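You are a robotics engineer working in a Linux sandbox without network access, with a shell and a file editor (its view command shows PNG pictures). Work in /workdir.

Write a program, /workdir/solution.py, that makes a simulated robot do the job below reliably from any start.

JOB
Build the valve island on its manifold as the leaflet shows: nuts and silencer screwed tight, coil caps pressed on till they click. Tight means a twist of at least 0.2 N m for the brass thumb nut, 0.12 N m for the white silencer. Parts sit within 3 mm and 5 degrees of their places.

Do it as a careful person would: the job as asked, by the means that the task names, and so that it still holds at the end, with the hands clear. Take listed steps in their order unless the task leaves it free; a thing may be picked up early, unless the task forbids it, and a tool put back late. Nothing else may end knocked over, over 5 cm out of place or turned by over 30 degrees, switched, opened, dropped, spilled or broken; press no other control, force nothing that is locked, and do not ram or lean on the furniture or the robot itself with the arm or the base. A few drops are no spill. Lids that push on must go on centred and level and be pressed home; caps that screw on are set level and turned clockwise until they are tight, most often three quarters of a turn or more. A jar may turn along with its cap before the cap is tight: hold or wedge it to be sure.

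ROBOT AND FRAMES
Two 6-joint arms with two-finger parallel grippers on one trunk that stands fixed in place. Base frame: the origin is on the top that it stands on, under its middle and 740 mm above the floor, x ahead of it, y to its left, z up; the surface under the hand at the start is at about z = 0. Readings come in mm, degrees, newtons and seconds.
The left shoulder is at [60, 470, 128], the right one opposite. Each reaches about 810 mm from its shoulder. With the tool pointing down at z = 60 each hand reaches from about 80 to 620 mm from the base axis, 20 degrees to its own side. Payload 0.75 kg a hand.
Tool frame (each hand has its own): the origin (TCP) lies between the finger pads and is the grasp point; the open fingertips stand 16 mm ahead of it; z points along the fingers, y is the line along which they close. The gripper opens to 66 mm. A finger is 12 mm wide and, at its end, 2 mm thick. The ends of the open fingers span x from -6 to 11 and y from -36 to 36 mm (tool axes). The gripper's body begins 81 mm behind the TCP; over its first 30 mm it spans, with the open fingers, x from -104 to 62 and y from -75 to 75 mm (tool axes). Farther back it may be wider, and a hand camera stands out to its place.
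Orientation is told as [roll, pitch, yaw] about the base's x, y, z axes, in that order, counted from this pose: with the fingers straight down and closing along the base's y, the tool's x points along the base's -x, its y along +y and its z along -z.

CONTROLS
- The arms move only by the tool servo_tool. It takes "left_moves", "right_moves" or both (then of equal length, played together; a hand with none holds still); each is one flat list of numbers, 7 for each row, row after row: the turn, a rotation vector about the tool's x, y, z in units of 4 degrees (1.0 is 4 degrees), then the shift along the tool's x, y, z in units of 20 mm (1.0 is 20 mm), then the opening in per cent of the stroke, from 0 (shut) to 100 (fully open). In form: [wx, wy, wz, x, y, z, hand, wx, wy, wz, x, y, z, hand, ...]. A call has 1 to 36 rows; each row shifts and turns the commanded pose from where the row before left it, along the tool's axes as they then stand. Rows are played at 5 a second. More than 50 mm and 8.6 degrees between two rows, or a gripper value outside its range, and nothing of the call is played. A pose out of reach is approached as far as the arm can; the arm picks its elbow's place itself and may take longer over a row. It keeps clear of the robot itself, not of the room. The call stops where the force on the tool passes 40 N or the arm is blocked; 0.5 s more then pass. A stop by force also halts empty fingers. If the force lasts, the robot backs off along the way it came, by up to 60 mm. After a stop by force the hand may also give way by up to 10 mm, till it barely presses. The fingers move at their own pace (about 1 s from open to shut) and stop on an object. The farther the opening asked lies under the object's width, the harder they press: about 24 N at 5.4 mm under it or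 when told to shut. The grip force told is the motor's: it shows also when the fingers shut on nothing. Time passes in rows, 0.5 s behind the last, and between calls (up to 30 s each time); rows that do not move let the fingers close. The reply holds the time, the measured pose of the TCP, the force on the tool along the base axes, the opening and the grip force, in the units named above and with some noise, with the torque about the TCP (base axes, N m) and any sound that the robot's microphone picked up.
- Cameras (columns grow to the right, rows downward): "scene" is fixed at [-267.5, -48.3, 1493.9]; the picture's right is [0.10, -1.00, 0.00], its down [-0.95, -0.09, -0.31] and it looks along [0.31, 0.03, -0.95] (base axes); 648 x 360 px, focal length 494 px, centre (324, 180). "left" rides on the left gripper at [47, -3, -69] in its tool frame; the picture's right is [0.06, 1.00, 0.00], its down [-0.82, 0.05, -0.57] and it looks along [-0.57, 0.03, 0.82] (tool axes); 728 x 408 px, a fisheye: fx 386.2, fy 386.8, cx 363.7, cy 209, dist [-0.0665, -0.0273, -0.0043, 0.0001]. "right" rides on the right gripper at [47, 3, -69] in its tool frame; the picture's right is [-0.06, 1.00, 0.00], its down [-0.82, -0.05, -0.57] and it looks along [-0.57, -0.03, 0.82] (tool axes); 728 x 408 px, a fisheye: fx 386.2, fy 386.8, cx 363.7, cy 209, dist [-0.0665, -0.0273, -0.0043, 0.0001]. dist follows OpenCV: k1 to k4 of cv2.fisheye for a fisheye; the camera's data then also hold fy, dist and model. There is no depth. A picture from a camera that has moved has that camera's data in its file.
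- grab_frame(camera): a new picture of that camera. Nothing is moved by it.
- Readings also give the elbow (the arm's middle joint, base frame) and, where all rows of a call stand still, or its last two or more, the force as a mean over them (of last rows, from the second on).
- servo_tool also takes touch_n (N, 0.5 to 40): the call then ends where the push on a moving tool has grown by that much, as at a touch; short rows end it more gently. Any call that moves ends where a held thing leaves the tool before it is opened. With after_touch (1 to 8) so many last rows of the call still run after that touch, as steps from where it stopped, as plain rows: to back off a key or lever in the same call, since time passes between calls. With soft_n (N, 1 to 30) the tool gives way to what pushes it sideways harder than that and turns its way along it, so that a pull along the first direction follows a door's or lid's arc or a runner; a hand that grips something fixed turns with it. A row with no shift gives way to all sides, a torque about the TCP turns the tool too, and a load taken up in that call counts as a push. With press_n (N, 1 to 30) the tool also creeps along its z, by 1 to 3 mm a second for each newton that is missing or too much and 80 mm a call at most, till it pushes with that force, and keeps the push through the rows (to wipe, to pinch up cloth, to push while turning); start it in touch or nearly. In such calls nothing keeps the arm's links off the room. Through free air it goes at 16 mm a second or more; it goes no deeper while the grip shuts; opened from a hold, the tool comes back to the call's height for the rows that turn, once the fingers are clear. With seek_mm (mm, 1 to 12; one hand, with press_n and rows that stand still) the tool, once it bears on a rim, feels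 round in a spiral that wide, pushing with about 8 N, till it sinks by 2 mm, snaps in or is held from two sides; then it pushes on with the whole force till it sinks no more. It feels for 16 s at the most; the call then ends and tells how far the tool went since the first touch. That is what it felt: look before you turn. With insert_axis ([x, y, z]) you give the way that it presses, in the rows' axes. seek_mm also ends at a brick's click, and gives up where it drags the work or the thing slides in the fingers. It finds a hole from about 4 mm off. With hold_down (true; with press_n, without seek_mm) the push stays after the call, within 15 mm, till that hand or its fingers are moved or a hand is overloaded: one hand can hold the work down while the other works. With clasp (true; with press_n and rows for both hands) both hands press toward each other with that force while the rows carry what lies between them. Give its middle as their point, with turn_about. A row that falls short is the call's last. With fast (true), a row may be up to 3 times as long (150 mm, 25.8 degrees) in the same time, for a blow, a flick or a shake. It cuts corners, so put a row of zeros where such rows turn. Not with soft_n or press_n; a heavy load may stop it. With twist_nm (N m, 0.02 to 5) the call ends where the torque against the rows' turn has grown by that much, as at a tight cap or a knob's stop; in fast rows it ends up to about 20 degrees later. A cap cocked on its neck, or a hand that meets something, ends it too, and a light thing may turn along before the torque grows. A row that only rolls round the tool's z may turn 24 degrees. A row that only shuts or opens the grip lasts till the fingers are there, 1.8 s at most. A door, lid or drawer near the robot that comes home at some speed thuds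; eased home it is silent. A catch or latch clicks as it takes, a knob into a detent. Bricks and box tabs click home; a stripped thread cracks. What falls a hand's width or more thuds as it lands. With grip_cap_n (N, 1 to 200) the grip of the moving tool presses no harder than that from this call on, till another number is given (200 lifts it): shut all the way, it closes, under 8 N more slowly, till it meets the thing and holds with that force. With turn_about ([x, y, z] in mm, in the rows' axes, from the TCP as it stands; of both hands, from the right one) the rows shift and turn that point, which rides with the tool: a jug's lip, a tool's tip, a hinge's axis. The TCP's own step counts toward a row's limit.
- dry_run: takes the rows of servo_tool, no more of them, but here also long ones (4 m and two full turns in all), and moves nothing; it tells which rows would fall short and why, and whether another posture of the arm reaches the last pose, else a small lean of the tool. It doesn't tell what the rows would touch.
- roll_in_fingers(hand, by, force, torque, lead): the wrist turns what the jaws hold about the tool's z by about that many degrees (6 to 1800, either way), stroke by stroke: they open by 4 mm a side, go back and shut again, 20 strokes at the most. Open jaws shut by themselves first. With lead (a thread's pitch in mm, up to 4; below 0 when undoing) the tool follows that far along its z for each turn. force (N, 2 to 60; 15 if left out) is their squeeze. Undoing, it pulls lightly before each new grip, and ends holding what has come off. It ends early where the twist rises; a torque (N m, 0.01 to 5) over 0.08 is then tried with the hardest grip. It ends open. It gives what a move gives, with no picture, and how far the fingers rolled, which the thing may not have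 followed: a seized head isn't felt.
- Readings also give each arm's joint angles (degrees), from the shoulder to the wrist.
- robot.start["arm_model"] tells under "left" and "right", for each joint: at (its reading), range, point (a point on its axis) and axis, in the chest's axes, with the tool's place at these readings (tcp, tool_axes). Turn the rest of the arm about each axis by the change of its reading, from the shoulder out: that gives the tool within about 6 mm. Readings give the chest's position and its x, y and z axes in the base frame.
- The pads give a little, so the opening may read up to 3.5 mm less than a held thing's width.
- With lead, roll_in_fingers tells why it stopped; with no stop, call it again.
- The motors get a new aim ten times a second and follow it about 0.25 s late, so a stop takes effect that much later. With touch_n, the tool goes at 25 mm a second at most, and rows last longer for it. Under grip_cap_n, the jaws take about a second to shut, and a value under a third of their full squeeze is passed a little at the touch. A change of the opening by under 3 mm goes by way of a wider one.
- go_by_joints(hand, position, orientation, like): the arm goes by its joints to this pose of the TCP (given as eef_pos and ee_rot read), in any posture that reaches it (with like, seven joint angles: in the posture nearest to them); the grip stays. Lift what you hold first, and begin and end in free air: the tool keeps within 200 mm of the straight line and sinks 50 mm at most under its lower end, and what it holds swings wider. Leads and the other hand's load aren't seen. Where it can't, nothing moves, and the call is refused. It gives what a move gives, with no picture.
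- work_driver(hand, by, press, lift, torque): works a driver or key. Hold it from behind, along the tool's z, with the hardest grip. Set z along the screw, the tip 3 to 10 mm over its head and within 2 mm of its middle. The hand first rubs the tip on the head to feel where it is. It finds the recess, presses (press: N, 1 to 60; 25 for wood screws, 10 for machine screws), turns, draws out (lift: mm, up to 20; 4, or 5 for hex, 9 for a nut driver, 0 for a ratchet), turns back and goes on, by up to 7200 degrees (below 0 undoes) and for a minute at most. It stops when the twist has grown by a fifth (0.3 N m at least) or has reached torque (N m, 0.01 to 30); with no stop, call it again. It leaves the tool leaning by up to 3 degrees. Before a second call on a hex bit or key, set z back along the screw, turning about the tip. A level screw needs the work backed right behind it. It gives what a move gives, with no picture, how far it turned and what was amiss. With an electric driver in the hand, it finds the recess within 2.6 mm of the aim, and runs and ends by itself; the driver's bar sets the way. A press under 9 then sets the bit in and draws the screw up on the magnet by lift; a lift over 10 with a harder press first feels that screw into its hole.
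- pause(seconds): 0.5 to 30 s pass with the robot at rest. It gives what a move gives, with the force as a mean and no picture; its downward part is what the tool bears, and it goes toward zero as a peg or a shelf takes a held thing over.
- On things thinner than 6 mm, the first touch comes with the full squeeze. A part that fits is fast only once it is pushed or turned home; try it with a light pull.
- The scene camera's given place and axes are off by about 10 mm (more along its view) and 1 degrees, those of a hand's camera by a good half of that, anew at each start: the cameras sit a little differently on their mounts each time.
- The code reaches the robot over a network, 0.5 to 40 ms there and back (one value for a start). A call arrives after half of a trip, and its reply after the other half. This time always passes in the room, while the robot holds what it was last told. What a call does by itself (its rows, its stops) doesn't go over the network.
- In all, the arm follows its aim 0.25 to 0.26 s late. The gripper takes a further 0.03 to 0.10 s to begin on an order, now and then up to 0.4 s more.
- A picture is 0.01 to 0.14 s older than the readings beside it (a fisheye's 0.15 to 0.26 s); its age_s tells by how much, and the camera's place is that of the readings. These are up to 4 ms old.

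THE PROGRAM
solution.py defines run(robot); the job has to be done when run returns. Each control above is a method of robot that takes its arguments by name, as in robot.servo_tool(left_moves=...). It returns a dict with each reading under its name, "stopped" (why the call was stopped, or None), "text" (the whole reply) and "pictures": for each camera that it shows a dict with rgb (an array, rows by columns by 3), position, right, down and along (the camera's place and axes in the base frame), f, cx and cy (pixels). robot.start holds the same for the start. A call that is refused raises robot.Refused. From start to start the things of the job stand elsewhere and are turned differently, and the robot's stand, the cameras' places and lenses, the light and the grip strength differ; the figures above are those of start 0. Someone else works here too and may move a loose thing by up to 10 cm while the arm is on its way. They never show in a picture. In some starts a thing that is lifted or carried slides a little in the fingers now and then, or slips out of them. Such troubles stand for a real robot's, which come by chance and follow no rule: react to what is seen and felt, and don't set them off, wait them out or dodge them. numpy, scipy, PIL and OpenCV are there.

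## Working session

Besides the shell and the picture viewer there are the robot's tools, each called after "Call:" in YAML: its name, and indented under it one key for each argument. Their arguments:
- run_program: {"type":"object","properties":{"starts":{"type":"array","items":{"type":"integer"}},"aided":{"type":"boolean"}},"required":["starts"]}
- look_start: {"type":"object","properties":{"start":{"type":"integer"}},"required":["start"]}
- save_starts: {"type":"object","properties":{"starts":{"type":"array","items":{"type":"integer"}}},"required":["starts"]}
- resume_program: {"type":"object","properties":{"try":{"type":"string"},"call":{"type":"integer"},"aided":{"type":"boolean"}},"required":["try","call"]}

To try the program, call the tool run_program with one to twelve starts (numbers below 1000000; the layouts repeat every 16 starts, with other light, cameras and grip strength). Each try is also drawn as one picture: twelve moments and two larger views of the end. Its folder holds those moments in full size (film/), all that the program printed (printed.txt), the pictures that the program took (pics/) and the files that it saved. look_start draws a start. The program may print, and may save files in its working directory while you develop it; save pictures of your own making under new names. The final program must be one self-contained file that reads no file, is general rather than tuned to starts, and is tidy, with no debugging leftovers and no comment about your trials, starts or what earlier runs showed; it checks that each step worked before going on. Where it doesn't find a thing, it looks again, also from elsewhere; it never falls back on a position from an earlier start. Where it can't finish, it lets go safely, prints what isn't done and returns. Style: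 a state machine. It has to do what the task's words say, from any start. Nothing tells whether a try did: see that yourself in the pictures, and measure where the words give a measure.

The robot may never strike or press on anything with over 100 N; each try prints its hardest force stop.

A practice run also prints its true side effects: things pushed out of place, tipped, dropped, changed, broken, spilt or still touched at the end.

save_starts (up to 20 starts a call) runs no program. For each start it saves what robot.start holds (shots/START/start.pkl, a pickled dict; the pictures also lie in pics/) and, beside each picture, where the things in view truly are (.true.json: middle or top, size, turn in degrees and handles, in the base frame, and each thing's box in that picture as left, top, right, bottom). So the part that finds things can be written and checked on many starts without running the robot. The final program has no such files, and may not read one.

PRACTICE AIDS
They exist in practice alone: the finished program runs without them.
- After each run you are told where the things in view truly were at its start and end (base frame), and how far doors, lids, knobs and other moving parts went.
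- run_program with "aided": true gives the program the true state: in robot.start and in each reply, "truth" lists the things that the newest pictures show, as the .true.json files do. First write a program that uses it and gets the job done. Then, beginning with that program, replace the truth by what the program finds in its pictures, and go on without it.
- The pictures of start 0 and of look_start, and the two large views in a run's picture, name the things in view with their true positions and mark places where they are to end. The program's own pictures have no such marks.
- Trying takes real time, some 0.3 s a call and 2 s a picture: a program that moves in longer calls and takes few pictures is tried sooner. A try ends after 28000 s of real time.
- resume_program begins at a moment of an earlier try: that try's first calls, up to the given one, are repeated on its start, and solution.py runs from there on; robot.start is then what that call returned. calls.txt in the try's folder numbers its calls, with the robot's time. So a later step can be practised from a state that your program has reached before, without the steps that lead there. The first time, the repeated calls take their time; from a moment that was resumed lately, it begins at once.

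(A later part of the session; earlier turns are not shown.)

```bash
cd /workdir; cat src/d_arm.py src/e_plan.py
```

```text
from c_vision import *


# ----------------------------------------------------------------------------------------------------- arms

class Trouble(Exception):
    """A step that did not work."""


class Arm:
    """One arm, moved by world poses. Its joints come to rest short of their aims, which is allowed for here."""

    STROKE = 66.0
    FRICTION = np.array([0.1, 0.8, 0.35, 0.12, 0.15, 0.15]) * DEG

    def __init__(self, robot, side):
        self.robot, self.side = robot, side
        mount = inverse(tool_reading(robot.start, side)) @ camera_reading(robot.start["pictures"][side])
        self.calibration = Calibration(side, mount)
        self.read(robot.start)
        self.aim, self.goal, self.opening, self.lost_aim = self.q, self.q, self.STROKE, True
        self.ways, self.sag = np.zeros(6), np.array([0, 1.05, 0.55, 0, -0.1, 0]) * DEG

    def read(self, reply):
        self.reply, self.width = reply, reply[self.side + "_width"]
        self.q = joints_for(self.side, tool_reading(reply, self.side))
        return reply

    @property
    def pose(self):
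        return self.calibration.tool(self.q)

    @property
    def meant(self):
        """Where the tool was last sent."""
        return self.calibration.tool(self.goal)

    def reaches(self, pose):
        q = self.calibration.joints(pose)
        return bool(((q > JOINT_RANGE[0]) & (q < JOINT_RANGE[1])).all())

    @property
    def shoulder(self):
        return apply(self.calibration.base, SHOULDERS[self.side])

    def radius(self, places):
        return np.linalg.norm((places - self.shoulder)[..., :2], axis=-1)

    def ceiling(self, pose):
        """How high the tool can be lifted from this pose before the arm is stretched."""
        wrist = pose[:3, 3] - HAND * pose[:3, 2] - self.shoulder
        return pose[2, 3] - wrist[2] + np.sqrt(max(600 ** 2 - wrist[:2] @ wrist[:2], 0))

    def look(self):
        self.data = self.robot.grab_frame(camera=self.side)["pictures"][self.side]
        return self.calibration.picture(self.data, self.width)

    def play(self, aims, **options):
        """Sends these joint aims as rows of the tool. After a stop the aim is only roughly known."""
        rows = []
        for aim in aims:
            count = 1 + int(np.max(np.linalg.norm(self.step(self.aim, aim).reshape(2, 3), axis=1) / (8 * DEG, 45)))
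            for before, after in itertools.pairwise(np.linspace(self.aim, aim, count + 1)):
                rows.append([*self.step(before, after) / spread(4, 20), 100 * self.opening / self.STROKE])
            self.aim = aim
        for first in range(0, len(rows), 36):
            moves = {self.side + "_moves": np.ravel(rows[first:first + 36]).tolist()}
            if self.read(self.robot.servo_tool(**moves, **options))["stopped"]:
                self.lose_aim()
                break
        return self.reply["stopped"]

    def lose_aim(self):
        self.aim, self.goal, self.ways, self.lost_aim = self.q, self.q, np.zeros(6), True

    def step(self, before, after):
        return to_vector(inverse(forward(self.side, before)) @ forward(self.side, after))

    def follow(self, path, learn=0.0, **options):
        """Goes through these joint angles, a row each. A move that ends in free air can learn how the joints sag."""
        start, aims = self.goal, [self.aim]
        for q in path:
            moving = np.abs(q - self.goal) > 0.04 * DEG
            self.ways = np.where(moving, np.sign(q - self.goal), self.ways)
            self.goal = np.where(moving, q, self.goal)
            aims.append(np.where(moving, q - self.sag + self.ways * self.FRICTION, aims[-1]))
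        stopped = self.play(aims[1:] + aims[-1:], **options)
        if stopped and learn:
            raise Trouble(f"the {self.side} arm was stopped: {stopped}")
        self.sag = self.sag + learn * (self.q - self.goal) * (self.goal != start)
        return stopped

    def glide(self, goal, step=5.0, **options):
        """Goes straight to a pose nearby, by step a row."""
        start = self.meant
        count = 1 + int(np.max(np.linalg.norm(to_vector(inverse(start) @ goal).reshape(2, 3), axis=1) / (step * DEG, step)))
        return self.follow([self.calibration.joints(between(start, goal, k / count)) for k in range(1, count + 1)], **options)

    def land(self, goal, tolerance, tries=4):
        """Comes down on the goal till it is that near sideways; every joint arrives the same way each time."""
        swing = np.array([0.45, 0, 0, -1.0, 0, 1.0]) * DEG
        for count in range(tries):
            path = [self.calibration.joints(shift(z=height) @ goal) - share * swing
                    for height, share in ((13, 1), (13, 1), (10, 0.6), (7, 0.25), (4.5, 0), (2, 0), (0, 0))]
            rows = 1 + int(np.linalg.norm(self.meant[:3, 3] - goal[:3, 3] - 13 * UP) / 12)
            self.follow([*np.linspace(self.goal, path[0], rows + 1)[1:-1], *path], learn=0.6)
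            if apart(self.pose, goal) < tolerance:
                return

    def relax(self):
        """Takes the load off what the tool touches."""
        self.goal, self.ways = self.q, np.zeros(6)
        self.play([self.q - self.sag])

    def grip(self, opening, rows=2, **options):
        self.opening = float(np.clip(opening, 0, self.STROKE))
        self.play([self.aim] * rows, **options)

    def press(self, force, rows, **options):
        """Pushes along the fingers with this force for so many rows, and returns the reply's text."""
        self.play([self.aim] * rows, press_n=force, **options)
        self.lose_aim()
        return self.reply["text"]

    def roll(self, **options):
        self.read(self.robot.roll_in_fingers(hand=self.side, **options))
        self.lose_aim()
        self.opening = self.width
        return self.reply["text"]

    def regain_aim(self):
        """In free air, names the aim anew, so that it is exactly known."""
        if self.lost_aim:
            pose = forward(self.side, self.aim) @ DOWN
            self.read(self.robot.go_by_joints(
                hand=self.side, position=pose[:3, 3].tolist(), like=self.reply[self.side + "_joint angles"],
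                orientation=Rotation.from_matrix(pose[:3, :3]).as_euler("xyz", degrees=True).tolist()))
            self.lost_aim = False
from d_arm import *


# ------------------------------------------------------------------------------------------------- planning

@dataclass(eq=False)
class Part:
    kind: Kind
    pose: np.ndarray
    mounted: bool = False


def find_parts(pictures, kind, count, things):
    """Up to so many parts of this kind that the pictures show besides the known things."""
    tried, found = [], []
    for _, seed in spot_bar(pictures, things)[:6] if kind is BAR else spot(pictures, kind, things):
        if len(tried) >= count + 8 or sum(each.support > 0.65 for each in found) >= count:
            break
        if any(apart(seed, pose) < 12 for pose in tried) or clearance(apply(seed, [(0, 0, 3)]), things) < 6:
            continue
        tried.append(seed)
        shown = [len(picture.edge_rows(kind.shape, seed, things, 3)) / np.linalg.norm(picture.eye - seed[:3, 3])
                 for picture in pictures]
        views = [pictures[i] for i in np.argsort(shown)[::-1][:3] if shown[i] > 0.4 * max(shown)]
        if views:
            found.append(identify(views, kind, seed, things))
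    parts = []
    for each in sorted(found, key=lambda each: -each.support):
        if each.support > 0.3 and all(apart(each.pose, part.pose) > 0.8 * kind.width for part in parts):
            parts.append(Part(kind, each.pose))
    return parts[:count]


class BareTable:
    """The places of the table that some picture shows bare."""

    def __init__(self, pictures):
        points = grid(*(np.arange(low, high, 3) for low, high in TABLE.T), [0]).reshape(-1, len(np.arange(*TABLE[:, 1], 3)), 3)
        bare = np.zeros(points.shape[:2], bool)
        for picture in pictures:
            colours, seen = picture.colours(points)
            rough = cv2.morphologyEx(colours.mean(2), cv2.MORPH_GRADIENT, np.ones((3, 3)))
            near = np.linalg.norm(points - picture.eye, axis=2) < 520
            even = seen & near & (rough < 0.07) & (np.ptp(colours, axis=2) < 0.07) & (np.abs(colours.mean(2) - 0.95) < 0.3)
            bare |= cv2.erode(even.astype(np.uint8), np.ones((5, 5))) > 0
        self.bare = bare

    def at(self, points):
        cells = np.clip(np.round((points[:, :2] - TABLE[0]) / 3).astype(int), 0, np.array(self.bare.shape) - 1)
        return self.bare[tuple(cells.T)]


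def around(pose, things, radius=170.0):
    """The things that a hand at this pose might touch."""
    return [(shape, own) for shape, own in things if apart(pose, own) < radius + np.linalg.norm(shape.bounds)]


def alike(kind, pose):
    """The poses in which the part would stand just as in this one."""
    count = kind.ends or 12
    return [pose @ turn(2, 2 * np.pi * k / count) for k in range(count)]


def lean_and_yaw(tool):
    """Splits the tool's turn into a yaw of the upright tool and the rotation vector that then leans it."""
    axis = np.cross(tool[:3, 2], UP)
    lean = axis * np.arccos(np.clip(-tool[2, 2], -1, 1)) / (np.linalg.norm(axis) + 1e-12)
    return lean, heading(from_vector([*-lean, 0, 0, 0]) @ tool @ DOWN)


def crossing(arm, goal, via):
    """The tool's poses on the way to the goal, straight but for a bend over via, with the wrist kept in range."""
    (lean, yaw), (last_lean, last_yaw) = lean_and_yaw(arm.meant), lean_and_yaw(goal)
    change = arm.calibration.joints(goal) - arm.goal
    swing = last_yaw - yaw + 2 * np.pi * np.round((change[0] - change[5] - last_yaw + yaw) / (2 * np.pi))
    corners = np.array([arm.meant[:2, 3], *([] if via is None else [via]), goal[:2, 3]])
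    along = np.r_[0, np.cumsum(np.linalg.norm(np.diff(corners, axis=0), axis=1) + 1e-6)]
    rise = goal[2, 3] - arm.meant[2, 3]
    count = 2 + int(max(along[-1] / 18, abs(rise) / 18, abs(swing) / (6 * DEG), np.linalg.norm(last_lean - lean) / (4 * DEG)))
    return [from_vector([*lean + share * (last_lean - lean), *(np.interp(share * along[-1], along, c) for c in corners.T),
                         arm.meant[2, 3] + share * rise]) @ turn(2, yaw + share * swing) @ DOWN
            for share in np.linspace(0, 1, count)]


def route(arm, goal, points, things, margin=12.0):
    """The poses of a way to the goal that rises just enough for these points of the tool to clear the things."""
    best, least = None, np.inf
    for via in (None, *itertools.product((-220, -120, 0), (-340, -200, 0, 200, 340))):
        poses = crossing(arm, goal, via)
        ceilings = np.array([arm.ceiling(pose) for pose in poses])
        heights = np.array([pose[2, 3] for pose in poses])
        for height in np.arange(heights.min(), 330, 12):
            cost = 18 * len(poses) + 2 * (height - heights.min()) + 100 * (via is not None)
            raised = [shift(z=z) @ pose for z, pose in zip(np.minimum(np.maximum(heights, height), ceilings) - heights, poses)]
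            if cost >= least or not all(map(arm.reaches, raised[1:-1])):
                break
            if clearance(np.concatenate([apply(pose, points) for pose in raised]), things) >= margin:
                best, least = raised, cost
    if best is None:
        raise Trouble(f"the {arm.side} arm has no free way")
    return best


def upright_way(start, end, step=15.0):
    count = int(abs(end[2, 3] - start[2, 3]) / step + 0.9)
    return [between(start, end, k / count) for k in range(1, count + 1)]


@dataclass(eq=False)
class Grasp:
    """An arm, its tool's pose in the part's frame and the opening with which the fingers fit round the part."""
    arm: Arm
    grip: np.ndarray
    opening: float
    score: float


def grasps(arms, part, things, pitches=(0, -15, 15, -30, 30)):
    """The ways to take the part where it stands, best first."""
    kind, found, things = part.kind, [], around(part.pose, things)
    yaws = np.arange(0, 360, 180 if kind.ends else 30) * DEG
    for arm, yaw, pitch, place in itertools.product(arms, yaws, pitches, kind.places):
        along = shift(x=place) @ turn(2, yaw) if kind.ends else turn(2, yaw) @ shift(x=place)
        grip = shift(z=kind.hold + 5 * abs(np.sin(pitch * DEG))) @ along @ turn(1, pitch * DEG) @ DOWN @ shift(-4, 0, -16)
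        tool = level(part.pose) @ grip
        if arm.reaches(tool) and arm.reaches(shift(z=90) @ tool):
            rooms = [(min(gap / 2, clearance(apply(tool, hand_points(kind.width + gap)), things)), gap) for gap in (16, 10, 6)]
            room, gap = max(rooms)
            if room > 1:
                cramped = max(0, np.abs(arm.calibration.joints(tool)[5]) / DEG - 135) / 10
                found.append(Grasp(arm, grip, kind.width + gap, min(room, 6) - abs(pitch) / 3 - abs(place) / 8 - cramped))
    return sorted(found, key=lambda grasp: -grasp.score)


def room_to_put(arm, kind, tool, things, above):
    """How much room the opened hand has at this pose; below zero if it cannot come down there from above."""
    if not (arm.reaches(tool) and arm.reaches(shift(z=above) @ tool)):
        return -1.0
    return clearance(apply(shift(z=4) @ tool, hand_points(kind.width + 8)), things, 8)


def best_seat(arm, kind, grip, seat, things):
    """Of the ways round that the part may sit, the one that suits this grip best: (room, pose)."""
    if tilt(grip @ DOWN) > 8 * DEG:
        return -1.0, seat
    things = around(seat, things)
    options = [(room_to_put(arm, kind, pose @ grip, things, kind.entry + 20), pose) for pose in alike(kind, seat)]
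    return max(options, key=lambda option: option[0] + np.cos(heading(option[1] @ grip @ DOWN)))
```

```bash
cd /workdir; cat src/f_job.py; cat build.py devtail.py tr.sh show.py
```

```text
from e_plan import *


# -------------------------------------------------------------------------------------------------- the job

# Poses of the right tool in the base frame (x, y, z, yaw and pitch in degrees); the left one's are mirrored.
PARK = (270, -410, 270, 0, 10)
FINGER_VIEW = (250, -250, 220, 0, 25)
FIRST_VIEWS = [(300, -120, 240, 15, 10), (240, -110, 290, 30, 10), (300, -220, 280, 80, 15), (220, -140, 330, 10, 10)]
SURVEY_VIEWS = [(220, -140, 340, -90, 30), (300, -420, 300, -90, 30), (340, -380, 300, -30, 15),
                (300, -300, 300, 60, 15), (300, -300, 300, 120, 15), (240, -110, 290, 30, 10)]


class Job:
    """The state machine: each state is a method that returns the next one."""

    def __init__(self, robot):
        self.robot = robot
        self.arms = [Arm(robot, side) for side in SHOULDERS]
        self.steps, self.parts, self.fixed = leaflet_steps(), [], []
        self.arm, self.part, self.grasp, self.grip, self.spot = None, None, None, None, None
        self.troubles = 0

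    def run(self, state):
        while state:
            try:
                state = state()
            except Trouble as trouble:
                print(trouble)
                self.troubles += 1
                state = self.recover if self.troubles <= 4 and self.parts else None

    # -- moving

    def things(self, *but):
        return self.fixed + [(part.kind.shape, part.pose) for part in self.parts if part not in but]

    def view_pose(self, arm, view):
        x, y, z, yaw, pitch = view
        sign = -1 if arm.side == "left" else 1
        return arm.calibration.base @ tool_pose((x, sign * y, z), sign * yaw * DEG, pitch * DEG)

    def use(self, arm):
        """Makes this the working arm, with the other one out of its way."""
        if self.arm not in (None, arm):
            self.travel(self.view_pose(self.arm, PARK), Arm.STROKE)
        self.arm = arm

    def travel(self, goal, opening=None):
        arm, holding = self.arm, self.grip is not None
        arm.regain_aim()
        points = hand_points(round(max(arm.width, opening or 0)))[::3]
        if holding:
            points = np.r_[points, apply(inverse(self.grip), self.part.kind.points)]
        poses = route(arm, goal, points, self.things(self.part) if holding else self.things())
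        rise = upright_way(arm.meant, poses[0])
        if opening is not None and rise:
            arm.follow([arm.calibration.joints(pose) for pose in rise])
            rise = []
        arm.opening = arm.opening if opening is None else opening
        cross = poses[1:] if holding else poses[::-2][::-1]
        arm.follow([arm.calibration.joints(pose) for pose in rise + cross + upright_way(poses[-1], goal)], learn=0.5)

    def gaze(self, point, yaw, pitch, distance):
        """The tool's pose that has this point in the upper middle of the picture."""
        pose = tool_pose((0, 0, 0), yaw, pitch)
        return shift(*point - apply(pose @ self.arm.calibration.mount, (0, 0.2 * distance, distance))) @ pose

    # -- getting to know the arms and the table

    def calibrate(self):
        for arm in self.arms:
            self.use(arm)
            self.travel(self.view_pose(arm, PARK))
        for arm in self.arms:
            self.use(arm)
            self.fixed = [(ROBOT, arm.calibration.base)]
            self.find_fingers()
            self.find_world()
            self.travel(self.view_pose(arm, PARK))
            self.arm = None
        self.fixed = [(ROBOT, self.arms[0].calibration.base), (MANIFOLD, np.eye(4))]
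        return self.survey

    def find_fingers(self):
        arm = self.arm
        for view in (FINGER_VIEW, *SURVEY_VIEWS):
            self.travel(self.view_pose(arm, view))
            shots = []
            for opening in (23, Arm.STROKE):
                arm.grip(opening, rows=3)
                arm.look()
                shots.append((arm.data, arm.width))
            if arm.calibration.see_fingers(shots):
                return
        raise Trouble(f"the {arm.side} camera does not show the fingers")

    def find_world(self):
        arm, calibration = self.arm, self.arm.calibration
        for view in FIRST_VIEWS:
            self.travel(self.view_pose(arm, view))
            picture = arm.look()
            found = find_manifold(picture)
            if found.support > 0.7:
                break
        else:
            raise Trouble("the manifold was not found")
        calibration.see_manifold(arm.data, picture, found)
        self.fixed = [(ROBOT, calibration.base), (MANIFOLD, np.eye(4)), (LEAFLET, shift(x=120) @ LEAFLET_LEAN)]
        sign = 1 if arm.side == "left" else -1
        for yaw, pitch, distance in ((70, 0, 225), (0, 5, 195), (-60, 10, 215), (20, -15, 200), (120, 15, 215)):
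            views = (self.gaze(np.array([0, sign * y, DECK]), -sign * yaw * DEG, pitch * DEG, distance) for y in range(40, 140, 10))
            goal = next((pose for pose in views if arm.reaches(shift(z=15) @ pose)
                         and clearance(apply(pose, hand_points(Arm.STROKE)), self.fixed) > 15), None)
            if goal is not None:
                self.travel(goal)
                self.see_manifold(arm.look(), 20)
        if len(calibration.sightings) < 4:
            raise Trouble(f"the {arm.side} arm could not be calibrated")

    def see_manifold(self, picture, slack):
        views, offsets = [(picture, MANIFOLD)], steps(slack, 2)
        start = scan(views, [turn(2, yaw * DEG) for yaw in steps(4, 2)], grid(offsets, offsets, [0]), 2, every=3)[0][1]
        found = fit(views, start, spread(3, 15), reaches=(12, 10, 8, 6, 4, 3, 2, 2))
        if found.support > 0.65:
            self.arm.calibration.see_manifold(self.arm.data, picture, found)

    def survey(self):
        pictures = []
        for arm in self.arms[::-1]:
            self.use(arm)
            shots = []
            for view in SURVEY_VIEWS:
                self.travel(self.view_pose(arm, view), Arm.STROKE)
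                shots.append(arm.look())
            table = grid(np.arange(-400, 130, 20), steps(560, 20), [0])
            arm.calibration.grey = np.median(np.concatenate(
                [colours[seen] * shot.grey for shot in shots for colours, seen in [shot.colours(table)]]), axis=0)
            for shot in shots:
                shot.grey = arm.calibration.grey
            pictures += shots
        self.fixed[2:] = [(LEAFLET, find_leaflet(pictures)[0])]
        self.bare = BareTable(pictures)
        self.parts = [part for part in self.parts if part.mounted]
        for kind in KINDS:
            count = kind.count - sum(part.kind is kind for part in self.parts)
            self.parts += find_parts(pictures, kind, count, self.things()) if count else []
        return self.choose

    # -- one part after another

    def choose(self):
        if not self.steps:
            return None
        kind, seat = self.steps[0]
        options = []
        for part in self.parts:
            if part.kind is kind and not part.mounted:
                things = self.things(part)
                for grasp in grasps(self.arms, part, things):
                    room = best_seat(grasp.arm, kind, grasp.grip, seat, things)[0]
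                    score = grasp.score + (20 + min(room, 5) if room > 1 else 0) + 3 * (part is self.part)
                    options.append((score - apart(part.pose, seat) / 200, part, grasp, room > 1))
        if not options:
            raise Trouble(f"no {kind.name} can be taken")
        _, self.part, self.grasp, direct = max(options, key=lambda option: option[0])
        self.spot = None if direct else self.relay_spot(self.grasp.arm, self.grasp.grip)
        return self.approach

    def relay_spot(self, arm, grip):
        """A free place on the table where this arm can put the part, and from where it can go to its seat."""
        (kind, seat), things = self.steps[0], self.things(self.part)
        takers = [each for each in self.arms if each.reaches(shift(z=70) @ seat @ DOWN) or each.reaches(shift(z=70) @ seat @ turn(2, np.pi) @ DOWN)]
        places = grid(np.arange(-330, 60, 8), steps(420, 8), [0])
        far = np.maximum(arm.radius(places), np.min([each.radius(places) for each in takers], axis=0))
        places = places[np.argsort(np.maximum(far, 500) + 0.1 * np.hypot(*(places - seat[:3, 3]).T[:2]))[:(far < 575).sum()]]
        outline, tries = grid(steps(kind.length / 2 + 6, 4), steps(kind.width / 2 + 12, 4), [0]), 0
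        for place, yaw in itertools.product(places[self.bare.at(places)], np.arange(0, 360, 30) * DEG):
            pose = shift(*place) @ turn(2, yaw)
            if (self.bare.at(apply(pose, outline)).all() and room_to_put(arm, kind, pose @ grip, things, 80) > 5
                    and clearance(apply(pose, kind.points), things) > 15):
                if any(grasp.score > 3 and best_seat(grasp.arm, kind, grasp.grip, seat, things)[0] > 1
                       for grasp in grasps(takers, Part(kind, pose), things, pitches=(0,))):
                    return pose
                tries += 1
                if tries > 100:
                    break
        raise Trouble(f"no place to put the {kind.name} down")

    def approach(self):
        part, grasp = self.part, self.grasp
        self.use(grasp.arm)
        tool, things = level(part.pose) @ grasp.grip, self.things()
        views = (shift(z=lift) @ tool @ shift(x=back) for lift in range(45, 160, 10) for back in (20, 10, 0))
        goal = next((pose for pose in views if self.arm.reaches(pose)
                     and clearance(apply(pose, hand_points(Arm.STROKE)), things) > 14), None)
        if goal is None:
            raise Trouble(f"no view of the {part.kind.name}")
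        self.travel(goal, Arm.STROKE)
        found = identify([self.arm.look()], part.kind, part.pose, self.things(part))
        if found.support < 0.55:
            raise Trouble(f"the {part.kind.name} is not where it was")
        moved = to_vector(inverse(level(part.pose)) @ level(found.pose))
        part.pose = found.pose
        return self.pick if np.hypot(*moved[3:5]) < 10 and abs(moved[2]) < 12 * DEG else self.choose

    def pick(self):
        arm, part, kind = self.arm, self.part, self.part.kind
        tool = level(part.pose) @ self.grasp.grip
        arm.opening = self.grasp.opening
        arm.glide(shift(z=arm.meant[2, 3] - tool[2, 3]) @ tool, 12)
        arm.land(shift(z=kind.top - kind.hold + 5) @ tool, 1.2, tries=3)
        arm.glide(tool, 4)
        arm.grip(0, rows=4)
        self.grip = inverse(level(part.pose)) @ arm.pose
        if abs(arm.width - kind.width) > 5:
            raise Trouble(f"the fingers missed the {kind.name}")
        arm.glide(shift(z=25) @ arm.meant, 6)
        return self.mount if self.spot is None else self.put_down

    def see_held(self, picture):
        """Finds how the part sits in the fingers, where it may have slid or tipped."""
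        kind, tool = self.part.kind, picture.pose @ inverse(self.arm.calibration.mount)
        views, pose, pads = [(picture, kind.shape)], tool @ inverse(self.grip), tool @ shift(4, 0, 12)
        tipped = [pads @ turn(1, angle * DEG) @ inverse(pads) @ pose for angle in steps(10, 5)]
        starts = scan(views, tipped, grid(steps(7, 0.7), [0], steps(7, 0.7)) @ tool[:3, :3].T, 2.5, every=3)
        fits = [fit(views, start, spread(0.6, 1.5), reaches=(6, 4, 3, 2, 2)) for start in (pose, starts[0][1], starts[1][1])]
        found = max(fits, key=lambda each: each.support + 0.06 * (each is fits[0]))
        self.grip = inverse(found.pose) @ tool
        return found

    def see_island(self, picture, others):
        island = Group([(MANIFOLD, np.eye(4))] + [(part.kind.shape, part.pose) for part in self.parts if part.mounted])
        return fit([(picture, island)], np.eye(4), spread(0.1, (0.5, 0.5, 0.3)), others, reaches=(5, 4, 3, 2, 2))

    def release(self):
        arm, kind = self.arm, self.part.kind
        arm.relax()
        self.part.pose = level(arm.pose @ inverse(self.grip))
        arm.grip(kind.width + 8, rows=3)
        self.grip = None
        arm.glide(shift(z=kind.top - kind.hold + 12) @ arm.meant, 6)

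    def put_down(self):
        arm = self.arm
        self.travel(shift(z=25) @ self.spot @ self.grip)
        self.see_held(arm.look())
        arm.glide(shift(z=-1) @ self.spot @ self.grip, 4)
        self.release()
        self.part.pose[2, 3] = 0
        return self.choose

    def lower(self, goal):
        """Goes down to the goal in stages, as far as nothing is in the way."""
        arm = self.arm
        for height in [*np.arange(arm.meant[2, 3] - goal[2, 3] - 7, 0, -8), -2]:
            arm.glide(shift(z=height) @ goal, 3.6)
            if arm.pose[2, 3] - goal[2, 3] - height > 3.5:
                break

    def aim_at(self, seat):
        """Looks at the held part and the island; returns the tool's pose that puts the part on its seat."""
        picture = self.arm.look()
        held = self.see_held(picture)
        return self.see_island(picture, [(self.part.kind.shape, held.pose)]).pose @ seat @ self.grip

    def mount(self):
        arm, part, (kind, seat) = self.arm, self.part, self.steps[0]
        self.seat = seat = best_seat(arm, kind, self.grip, seat, self.things(part))[1]
        self.travel(shift(z=kind.entry + 16) @ seat @ self.grip)
        for _ in range(3):
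            goal = self.aim_at(seat)
            arm.land(shift(z=kind.entry + 2.5) @ goal, 0.7)
            self.lower(goal)
            if arm.pose[2, 3] - self.aim_at(seat)[2, 3] < kind.short + 2.5:
                break
            arm.press(12, 4, seek_mm=4)
            if arm.pose[2, 3] - self.aim_at(seat)[2, 3] < kind.short + 2.5 or kind.short:
                break
            arm.glide(shift(z=kind.entry + 12) @ goal)
            arm.regain_aim()
        else:
            raise Trouble(f"the {kind.name} does not go on")
        if kind.twist:
            return self.screw
        if kind is CAP:
            return self.press
        self.release()
        return self.check

    def screw(self):
        arm, kind = self.arm, self.part.kind
        arm.relax()
        for _ in range(4):
            before = arm.pose[2, 3]
            text = arm.roll(by=1080, force=15, torque=1.5 * kind.twist, lead=kind.lead)
            if "tight" in text or "twist" in text or "torque " in text:
                break
        self.grip = None
        arm.grip(kind.width + 8)
        arm.glide(shift(z=kind.top - kind.hold + 12) @ arm.meant, 6)
        return self.check

    def press(self):
        for force in (15, 25):
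            if "click" in self.arm.press(force, 10):
                break
        self.see_held(self.arm.look())
        self.release()
        return self.check

    def check(self):
        part, kind, seat = self.part, self.part.kind, self.seat
        picture, others = self.arm.look(), self.things(part)
        island = self.see_island(picture, [(kind.shape, seat)])
        views = [(picture, kind.shape)]
        start = scan(views, [island.pose @ seat], grid(steps(3, 0.75), steps(3, 0.75), steps(6, 0.75)), 2, others)[0][1]
        found = max((fit(views, pose, spread(1, 1), others) for pose in (island.pose @ seat, start)), key=lambda each: each.support)
        part.pose = shift(*(inverse(island.pose) @ found.pose)[:2, 3], seat[2, 3]) @ turn(2, heading(found.pose))
        part.mounted = True
        self.steps.pop(0)
        return self.choose

    def recover(self):
        arm = self.arm
        if self.grip is not None and abs(arm.width - self.part.kind.width) < 5:
            arm.glide(shift(z=self.part.kind.entry + 15) @ arm.meant, 6)
            self.spot = self.relay_spot(arm, self.grip)
            return self.put_down
        self.grip = None
        arm.glide(shift(z=min(60, arm.ceiling(arm.meant) - arm.meant[2, 3])) @ arm.meant, 8)
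        arm.grip(Arm.STROKE)
        arm.look()
        return self.survey


def run(robot):
    job = Job(robot)
    job.run(job.calibrate)
"""python3 build.py final | python3 build.py [key=value ...]  (keys: stop, run+call [resume], at, pre, extra)"""
import glob,re,sys
def source():
    out=''
    for f in sorted(glob.glob('/workdir/src/?_*.py')):
        s=open(f).read(); out+=re.sub(r'^from [a-z]_\w+ import \*\n','',s)
    return out
if __name__=='__main__':
    out=source()
    if sys.argv[1:]!=['final']:
        o=dict(a.split('=',1) for a in sys.argv[1:])
        if 'call' in o: o['call']=int(o['call']); o['state']=f"/workdir/runs/{o['run']}/st/{o['call']:04d}.pkl"; open(o['state'])
        out+=f"\n\nOPT = {o!r}\n"+open('/workdir/devtail.py').read()
        if 'extra' in o: out+='\n'+open(o['extra']).read()
    open('/workdir/solution.py','w').write(out); compile(out,'s','exec'); print(out.count('\n'),'lines')


# ================= DEV =================
import pickle as _pk, os as _os, json as _js, time as _tm, sys as _sys, traceback as _tb
np.set_printoptions(precision=2, suppress=True, linewidth=200)
class Rec:
    def __init__(s, robot, n=0):
        s.r, s.n, s.start, s.Refused = robot, n, robot.start, robot.Refused
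        s.f = open('log.pks', 'wb'); s.t = open('trace.txt', 'w', buffering=1); s.t0 = _tm.time(); s.dump('start', {}, robot.start)
    def dump(s, name, kw, r):
        r = dict(r); r['pictures'] = {k: {a: b for a, b in v.items() if a != 'rgb'} for k, v in (r.get('pictures') or {}).items()}
        _pk.dump((s.n, name, kw, r, ARMS()), s.f); s.f.flush()
    def __getattr__(s, name):
        if name.startswith('__'): raise AttributeError(name)
        def call(**kw):
            t = _tm.time()
            try: r = getattr(s.r, name)(**kw)
            except s.Refused as e:
                s.n += 1; s.dump(name, kw, {'refused': str(e)}); LOG('REFUSED', name, e); raise
            s.n += 1; s.dump(name, kw, r)
            h = kw.get('hand') or kw.get('camera') or ('left' if 'left_moves' in kw else 'right')
            o = {k: (len(v) // 7 if k.endswith('moves') else v) for k, v in kw.items() if k not in ('hand', 'camera', 'position', 'orientation', 'like')}
            a = ARM.get(h); x = ''
            if h + '_eef_pos' in r and a:
                T = a.calibration.tool(joints_for(h, tool_reading(r, h))); x = f"{T[:3, 3].round(1)} e{(T - a.meant)[:3, 3].round(1)} w{r[h + '_width']} g{r[h + '_grasp_force']} F{r[h + '_force']} t{r['t']}"
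            extra = [l for l in r['text'].split('\n') if l and not l.startswith(('t:', 'left_', 'right_', 'chest', 'truth', 'left joints', 'right joints'))] if name != 'grab_frame' else ''
            s.t.write(f"  #{s.n} {name[:5]} {h[0]} {' '.join(f'{k[-7:]}={v}' for k, v in o.items())} {x} {extra or ''} [{_tm.time() - t:.1f}]\n")
            return r
        return call
ARM, REC = {}, []
def ARMS(): return {h: dict(aim=a.aim.copy(), goal=a.goal.copy(), ways=a.ways.copy(), sag=a.sag.copy(), opening=a.opening, lost=a.lost_aim) for h, a in ARM.items() if hasattr(a, 'sag')}
def LOG(*a):
    if REC: REC[0].t.write(' '.join(map(str, a)) + '\n')
def dv(T):
    v = to_vector(T); v[:3] /= DEG; return v
def xyh(T): return np.r_[T[:3, 3], heading(T) / DEG]
_init = Arm.__init__
def _ai(s, robot, side): _init(s, robot, side); ARM[side] = s
Arm.__init__ = _ai
class _P(_pk.Pickler):
    def persistent_id(s, o):
        if isinstance(o, Rec): return 'robot'
        if isinstance(o, (Shape, Kind)):
            for k, v in globals().items():
                if v is o: return k
                if isinstance(v, Kind) and v.shape is o: return k + '.shape'
        if isinstance(o, np.ndarray) and o.shape[:2] == (408, 728): return 'None'
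        if isinstance(o, type) and globals().get(o.__name__) is o and o.__module__ == __name__: return o.__name__
class _U(_pk.Unpickler):
    def persistent_load(s, k): return REC[0] if k == 'robot' else eval(k)
def draw(p, things=(), s=1.5, others=(), gamma=.75, text=None):
    im = cv2.resize((255 * (p.rgb / 255.) ** gamma).astype(np.uint8), None, fx=s, fy=s, interpolation=cv2.INTER_CUBIC)
    for sh, T, oth in things:
        _, uv, n, t = p.edges(sh, T, oth)
        if not len(uv): continue
        d, w = p.nearest_edges(uv, n, t, 2)
        for u, g in zip(uv, (abs(d) < 1) & (w > 0)): cv2.circle(im, tuple(np.round(((u + .5) * s - .5) * 16).astype(int).tolist()), 10, (0, 255, 0) if g else (255, 0, 0), -1, cv2.LINE_AA, 4)
    if text: cv2.putText(im, text, (5, 18), 0, .55, (255, 255, 0), 1, cv2.LINE_AA)
    return im
def nameof(sh): return next((k.name for k in KINDS if k.shape is sh), 'manifold' if sh is MANIFOLD else 'group' if isinstance(sh, Group) else 'shape')
_fit = fit; FITS = {}; QUIET = [0]
def fit(views, pose, doubt, others=(), *a, **k):
    f = _fit(views, pose, doubt, others, *a, **k); p, sh = views[0]
    if not QUIET[0] and REC:
        LOG(f"    fit {nameof(sh)} s{f.support:.2f} n{f.points} at {xyh(f.pose)} tilt {tilt(f.pose) / DEG:.1f} d {dv(inverse(pose) @ f.pose)}")
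        if FITS.get('p') is not p: FITS.update(p=p, l={}, n=REC[0].n)
        key = nameof(sh), round(f.pose[0, 3] / 15), round(f.pose[1, 3] / 15)
        if key not in FITS['l'] or FITS['l'][key][0] < f.support: FITS['l'][key] = f.support, (sh, f.pose, others)
        FITS['dirty'] = True
    return f
def flush():
    if FITS.get('dirty'):
        _os.makedirs('dbg', exist_ok=True); FITS['dirty'] = False
        cv2.imwrite(f"dbg/{FITS['n']:04d}.jpg", draw(FITS['p'], [v[1] for v in FITS['l'].values()], text=f"#{FITS['n']} " + ' '.join(f'{k[0]} {v[0]:.2f}' for k, v in FITS['l'].items()))[..., ::-1])
_look = Arm.look
def _lk(s): flush(); return _look(s)
Arm.look = _lk
_fp = find_parts
def find_parts(*a, **k):
    QUIET[0] += 1; t = _tm.process_time()
    try: r = _fp(*a, **k)
    finally: QUIET[0] -= 1
    LOG('  found', a[1].name, *[xyh(p.pose).round() for p in r], f'{_tm.process_time() - t:.1f}s'); return r
_settle = Arm.land
def _st(s, goal, *a, **k):
    r = _settle(s, goal, *a, **k); LOG('    landed', goal[:3, 3], dv(inverse(goal) @ s.pose), 'sag', s.sag / DEG); return r
Arm.land = _st
def wrap(job_class):
    def make(name, f):
        def state(job):
            flush(); _os.makedirs('st', exist_ok=True); r = REC[0]
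            with open(f'st/{r.n:04d}.pkl', 'wb') as h: _P(h).dump((job, name))
            k = job.steps[0] if job.steps else None
            LOG(f"== {name} @{r.n} real {_tm.time() - r.t0:.0f} cpu {_tm.process_time():.0f}", k[0].name + str(k[1][:2, 3]) if k else '', 'part', xyh(job.part.pose) if job.part else '')
            if OPT.get('stop') and eval(OPT['stop']): raise SystemExit
            try: return f(job)
            except Exception as e: LOG('!! ', name, repr(e)); raise
        state.__name__ = name; return state
    for name in STATES:
        if hasattr(job_class, name): setattr(job_class, name, make(name, getattr(job_class, name)))
STATES = 'calibrate survey choose approach pick put_down mount screw press check search recover inspect finish give_up'.split()
wrap(Job)
_run = run
def run(robot):
    rec = Rec(robot, OPT.get('call', 0)); REC[:] = [rec]
    try:
        if OPT.get('state'):
            job, name = _U(open(OPT['state'], 'rb')).load()
            for a in job.arms:
                ARM[a.side] = a
            if OPT.get('pre'): exec(OPT['pre'], globals(), dict(job=job))
            job.run(getattr(job, OPT.get('at', name)))
        else:
            job = Job(rec); K = int(_os.getcwd().split('start')[-1])
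            if OPT.get('only'): job.steps = [job.steps[i] for i in eval(OPT['only']).get(K, range(20))]
            job.run(job.calibrate)
    except SystemExit: pass
    except Exception: LOG(_tb.format_exc()); print(_tb.format_exc()[-600:])
    flush(); print('real', round(_tm.time() - rec.t0), 'cpu', round(_tm.process_time()), 'calls', rec.n)
#!/bin/bash
# tr.sh RUN [from to] : compact trace
f=$(ls -d /workdir/runs/$1*| head -1)/trace.txt
awk -v a=${2:-0} -v b=${3:-99999} '/^  #/{n=substr($1,2)+0} /^==/{n=substr($3,2)+0} n>=a&&n<=b' $f | grep -v grab_ | sed -E 's/ +/ /g; s/\[ /[/g; s/ \]/]/g; s/t_moves=//; s/ t[0-9.]+ / /; s/ \[[0-9.]+\]$//; s/servo //; s/real [0-9]+ cpu [0-9]+ //' | cut -c1-${W:-200}
import sys,glob,cv2,numpy as np
run=glob.glob(f'/workdir/runs/{sys.argv[1]}*')[0]; ims=[]
sc=float(sys.argv[2]); 
for n in sys.argv[3:]:
    f=glob.glob(f'{run}/dbg/{int(n):04d}.jpg') if n[0]!='p' else glob.glob(f'{run}/pics/{int(n[1:]):03d}_*.png')
    im=cv2.imread(f[0]); im=cv2.resize(im,(int(728*sc),int(408*sc)),interpolation=cv2.INTER_AREA); ims.append(im)
k=max(1,int(1500//(728*sc)))
while len(ims)%k: ims.append(ims[0]*0)
cv2.imwrite('/workdir/v/a.png',np.vstack([np.hstack(ims[i:i+k]) for i in range(0,len(ims),k)]))
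```

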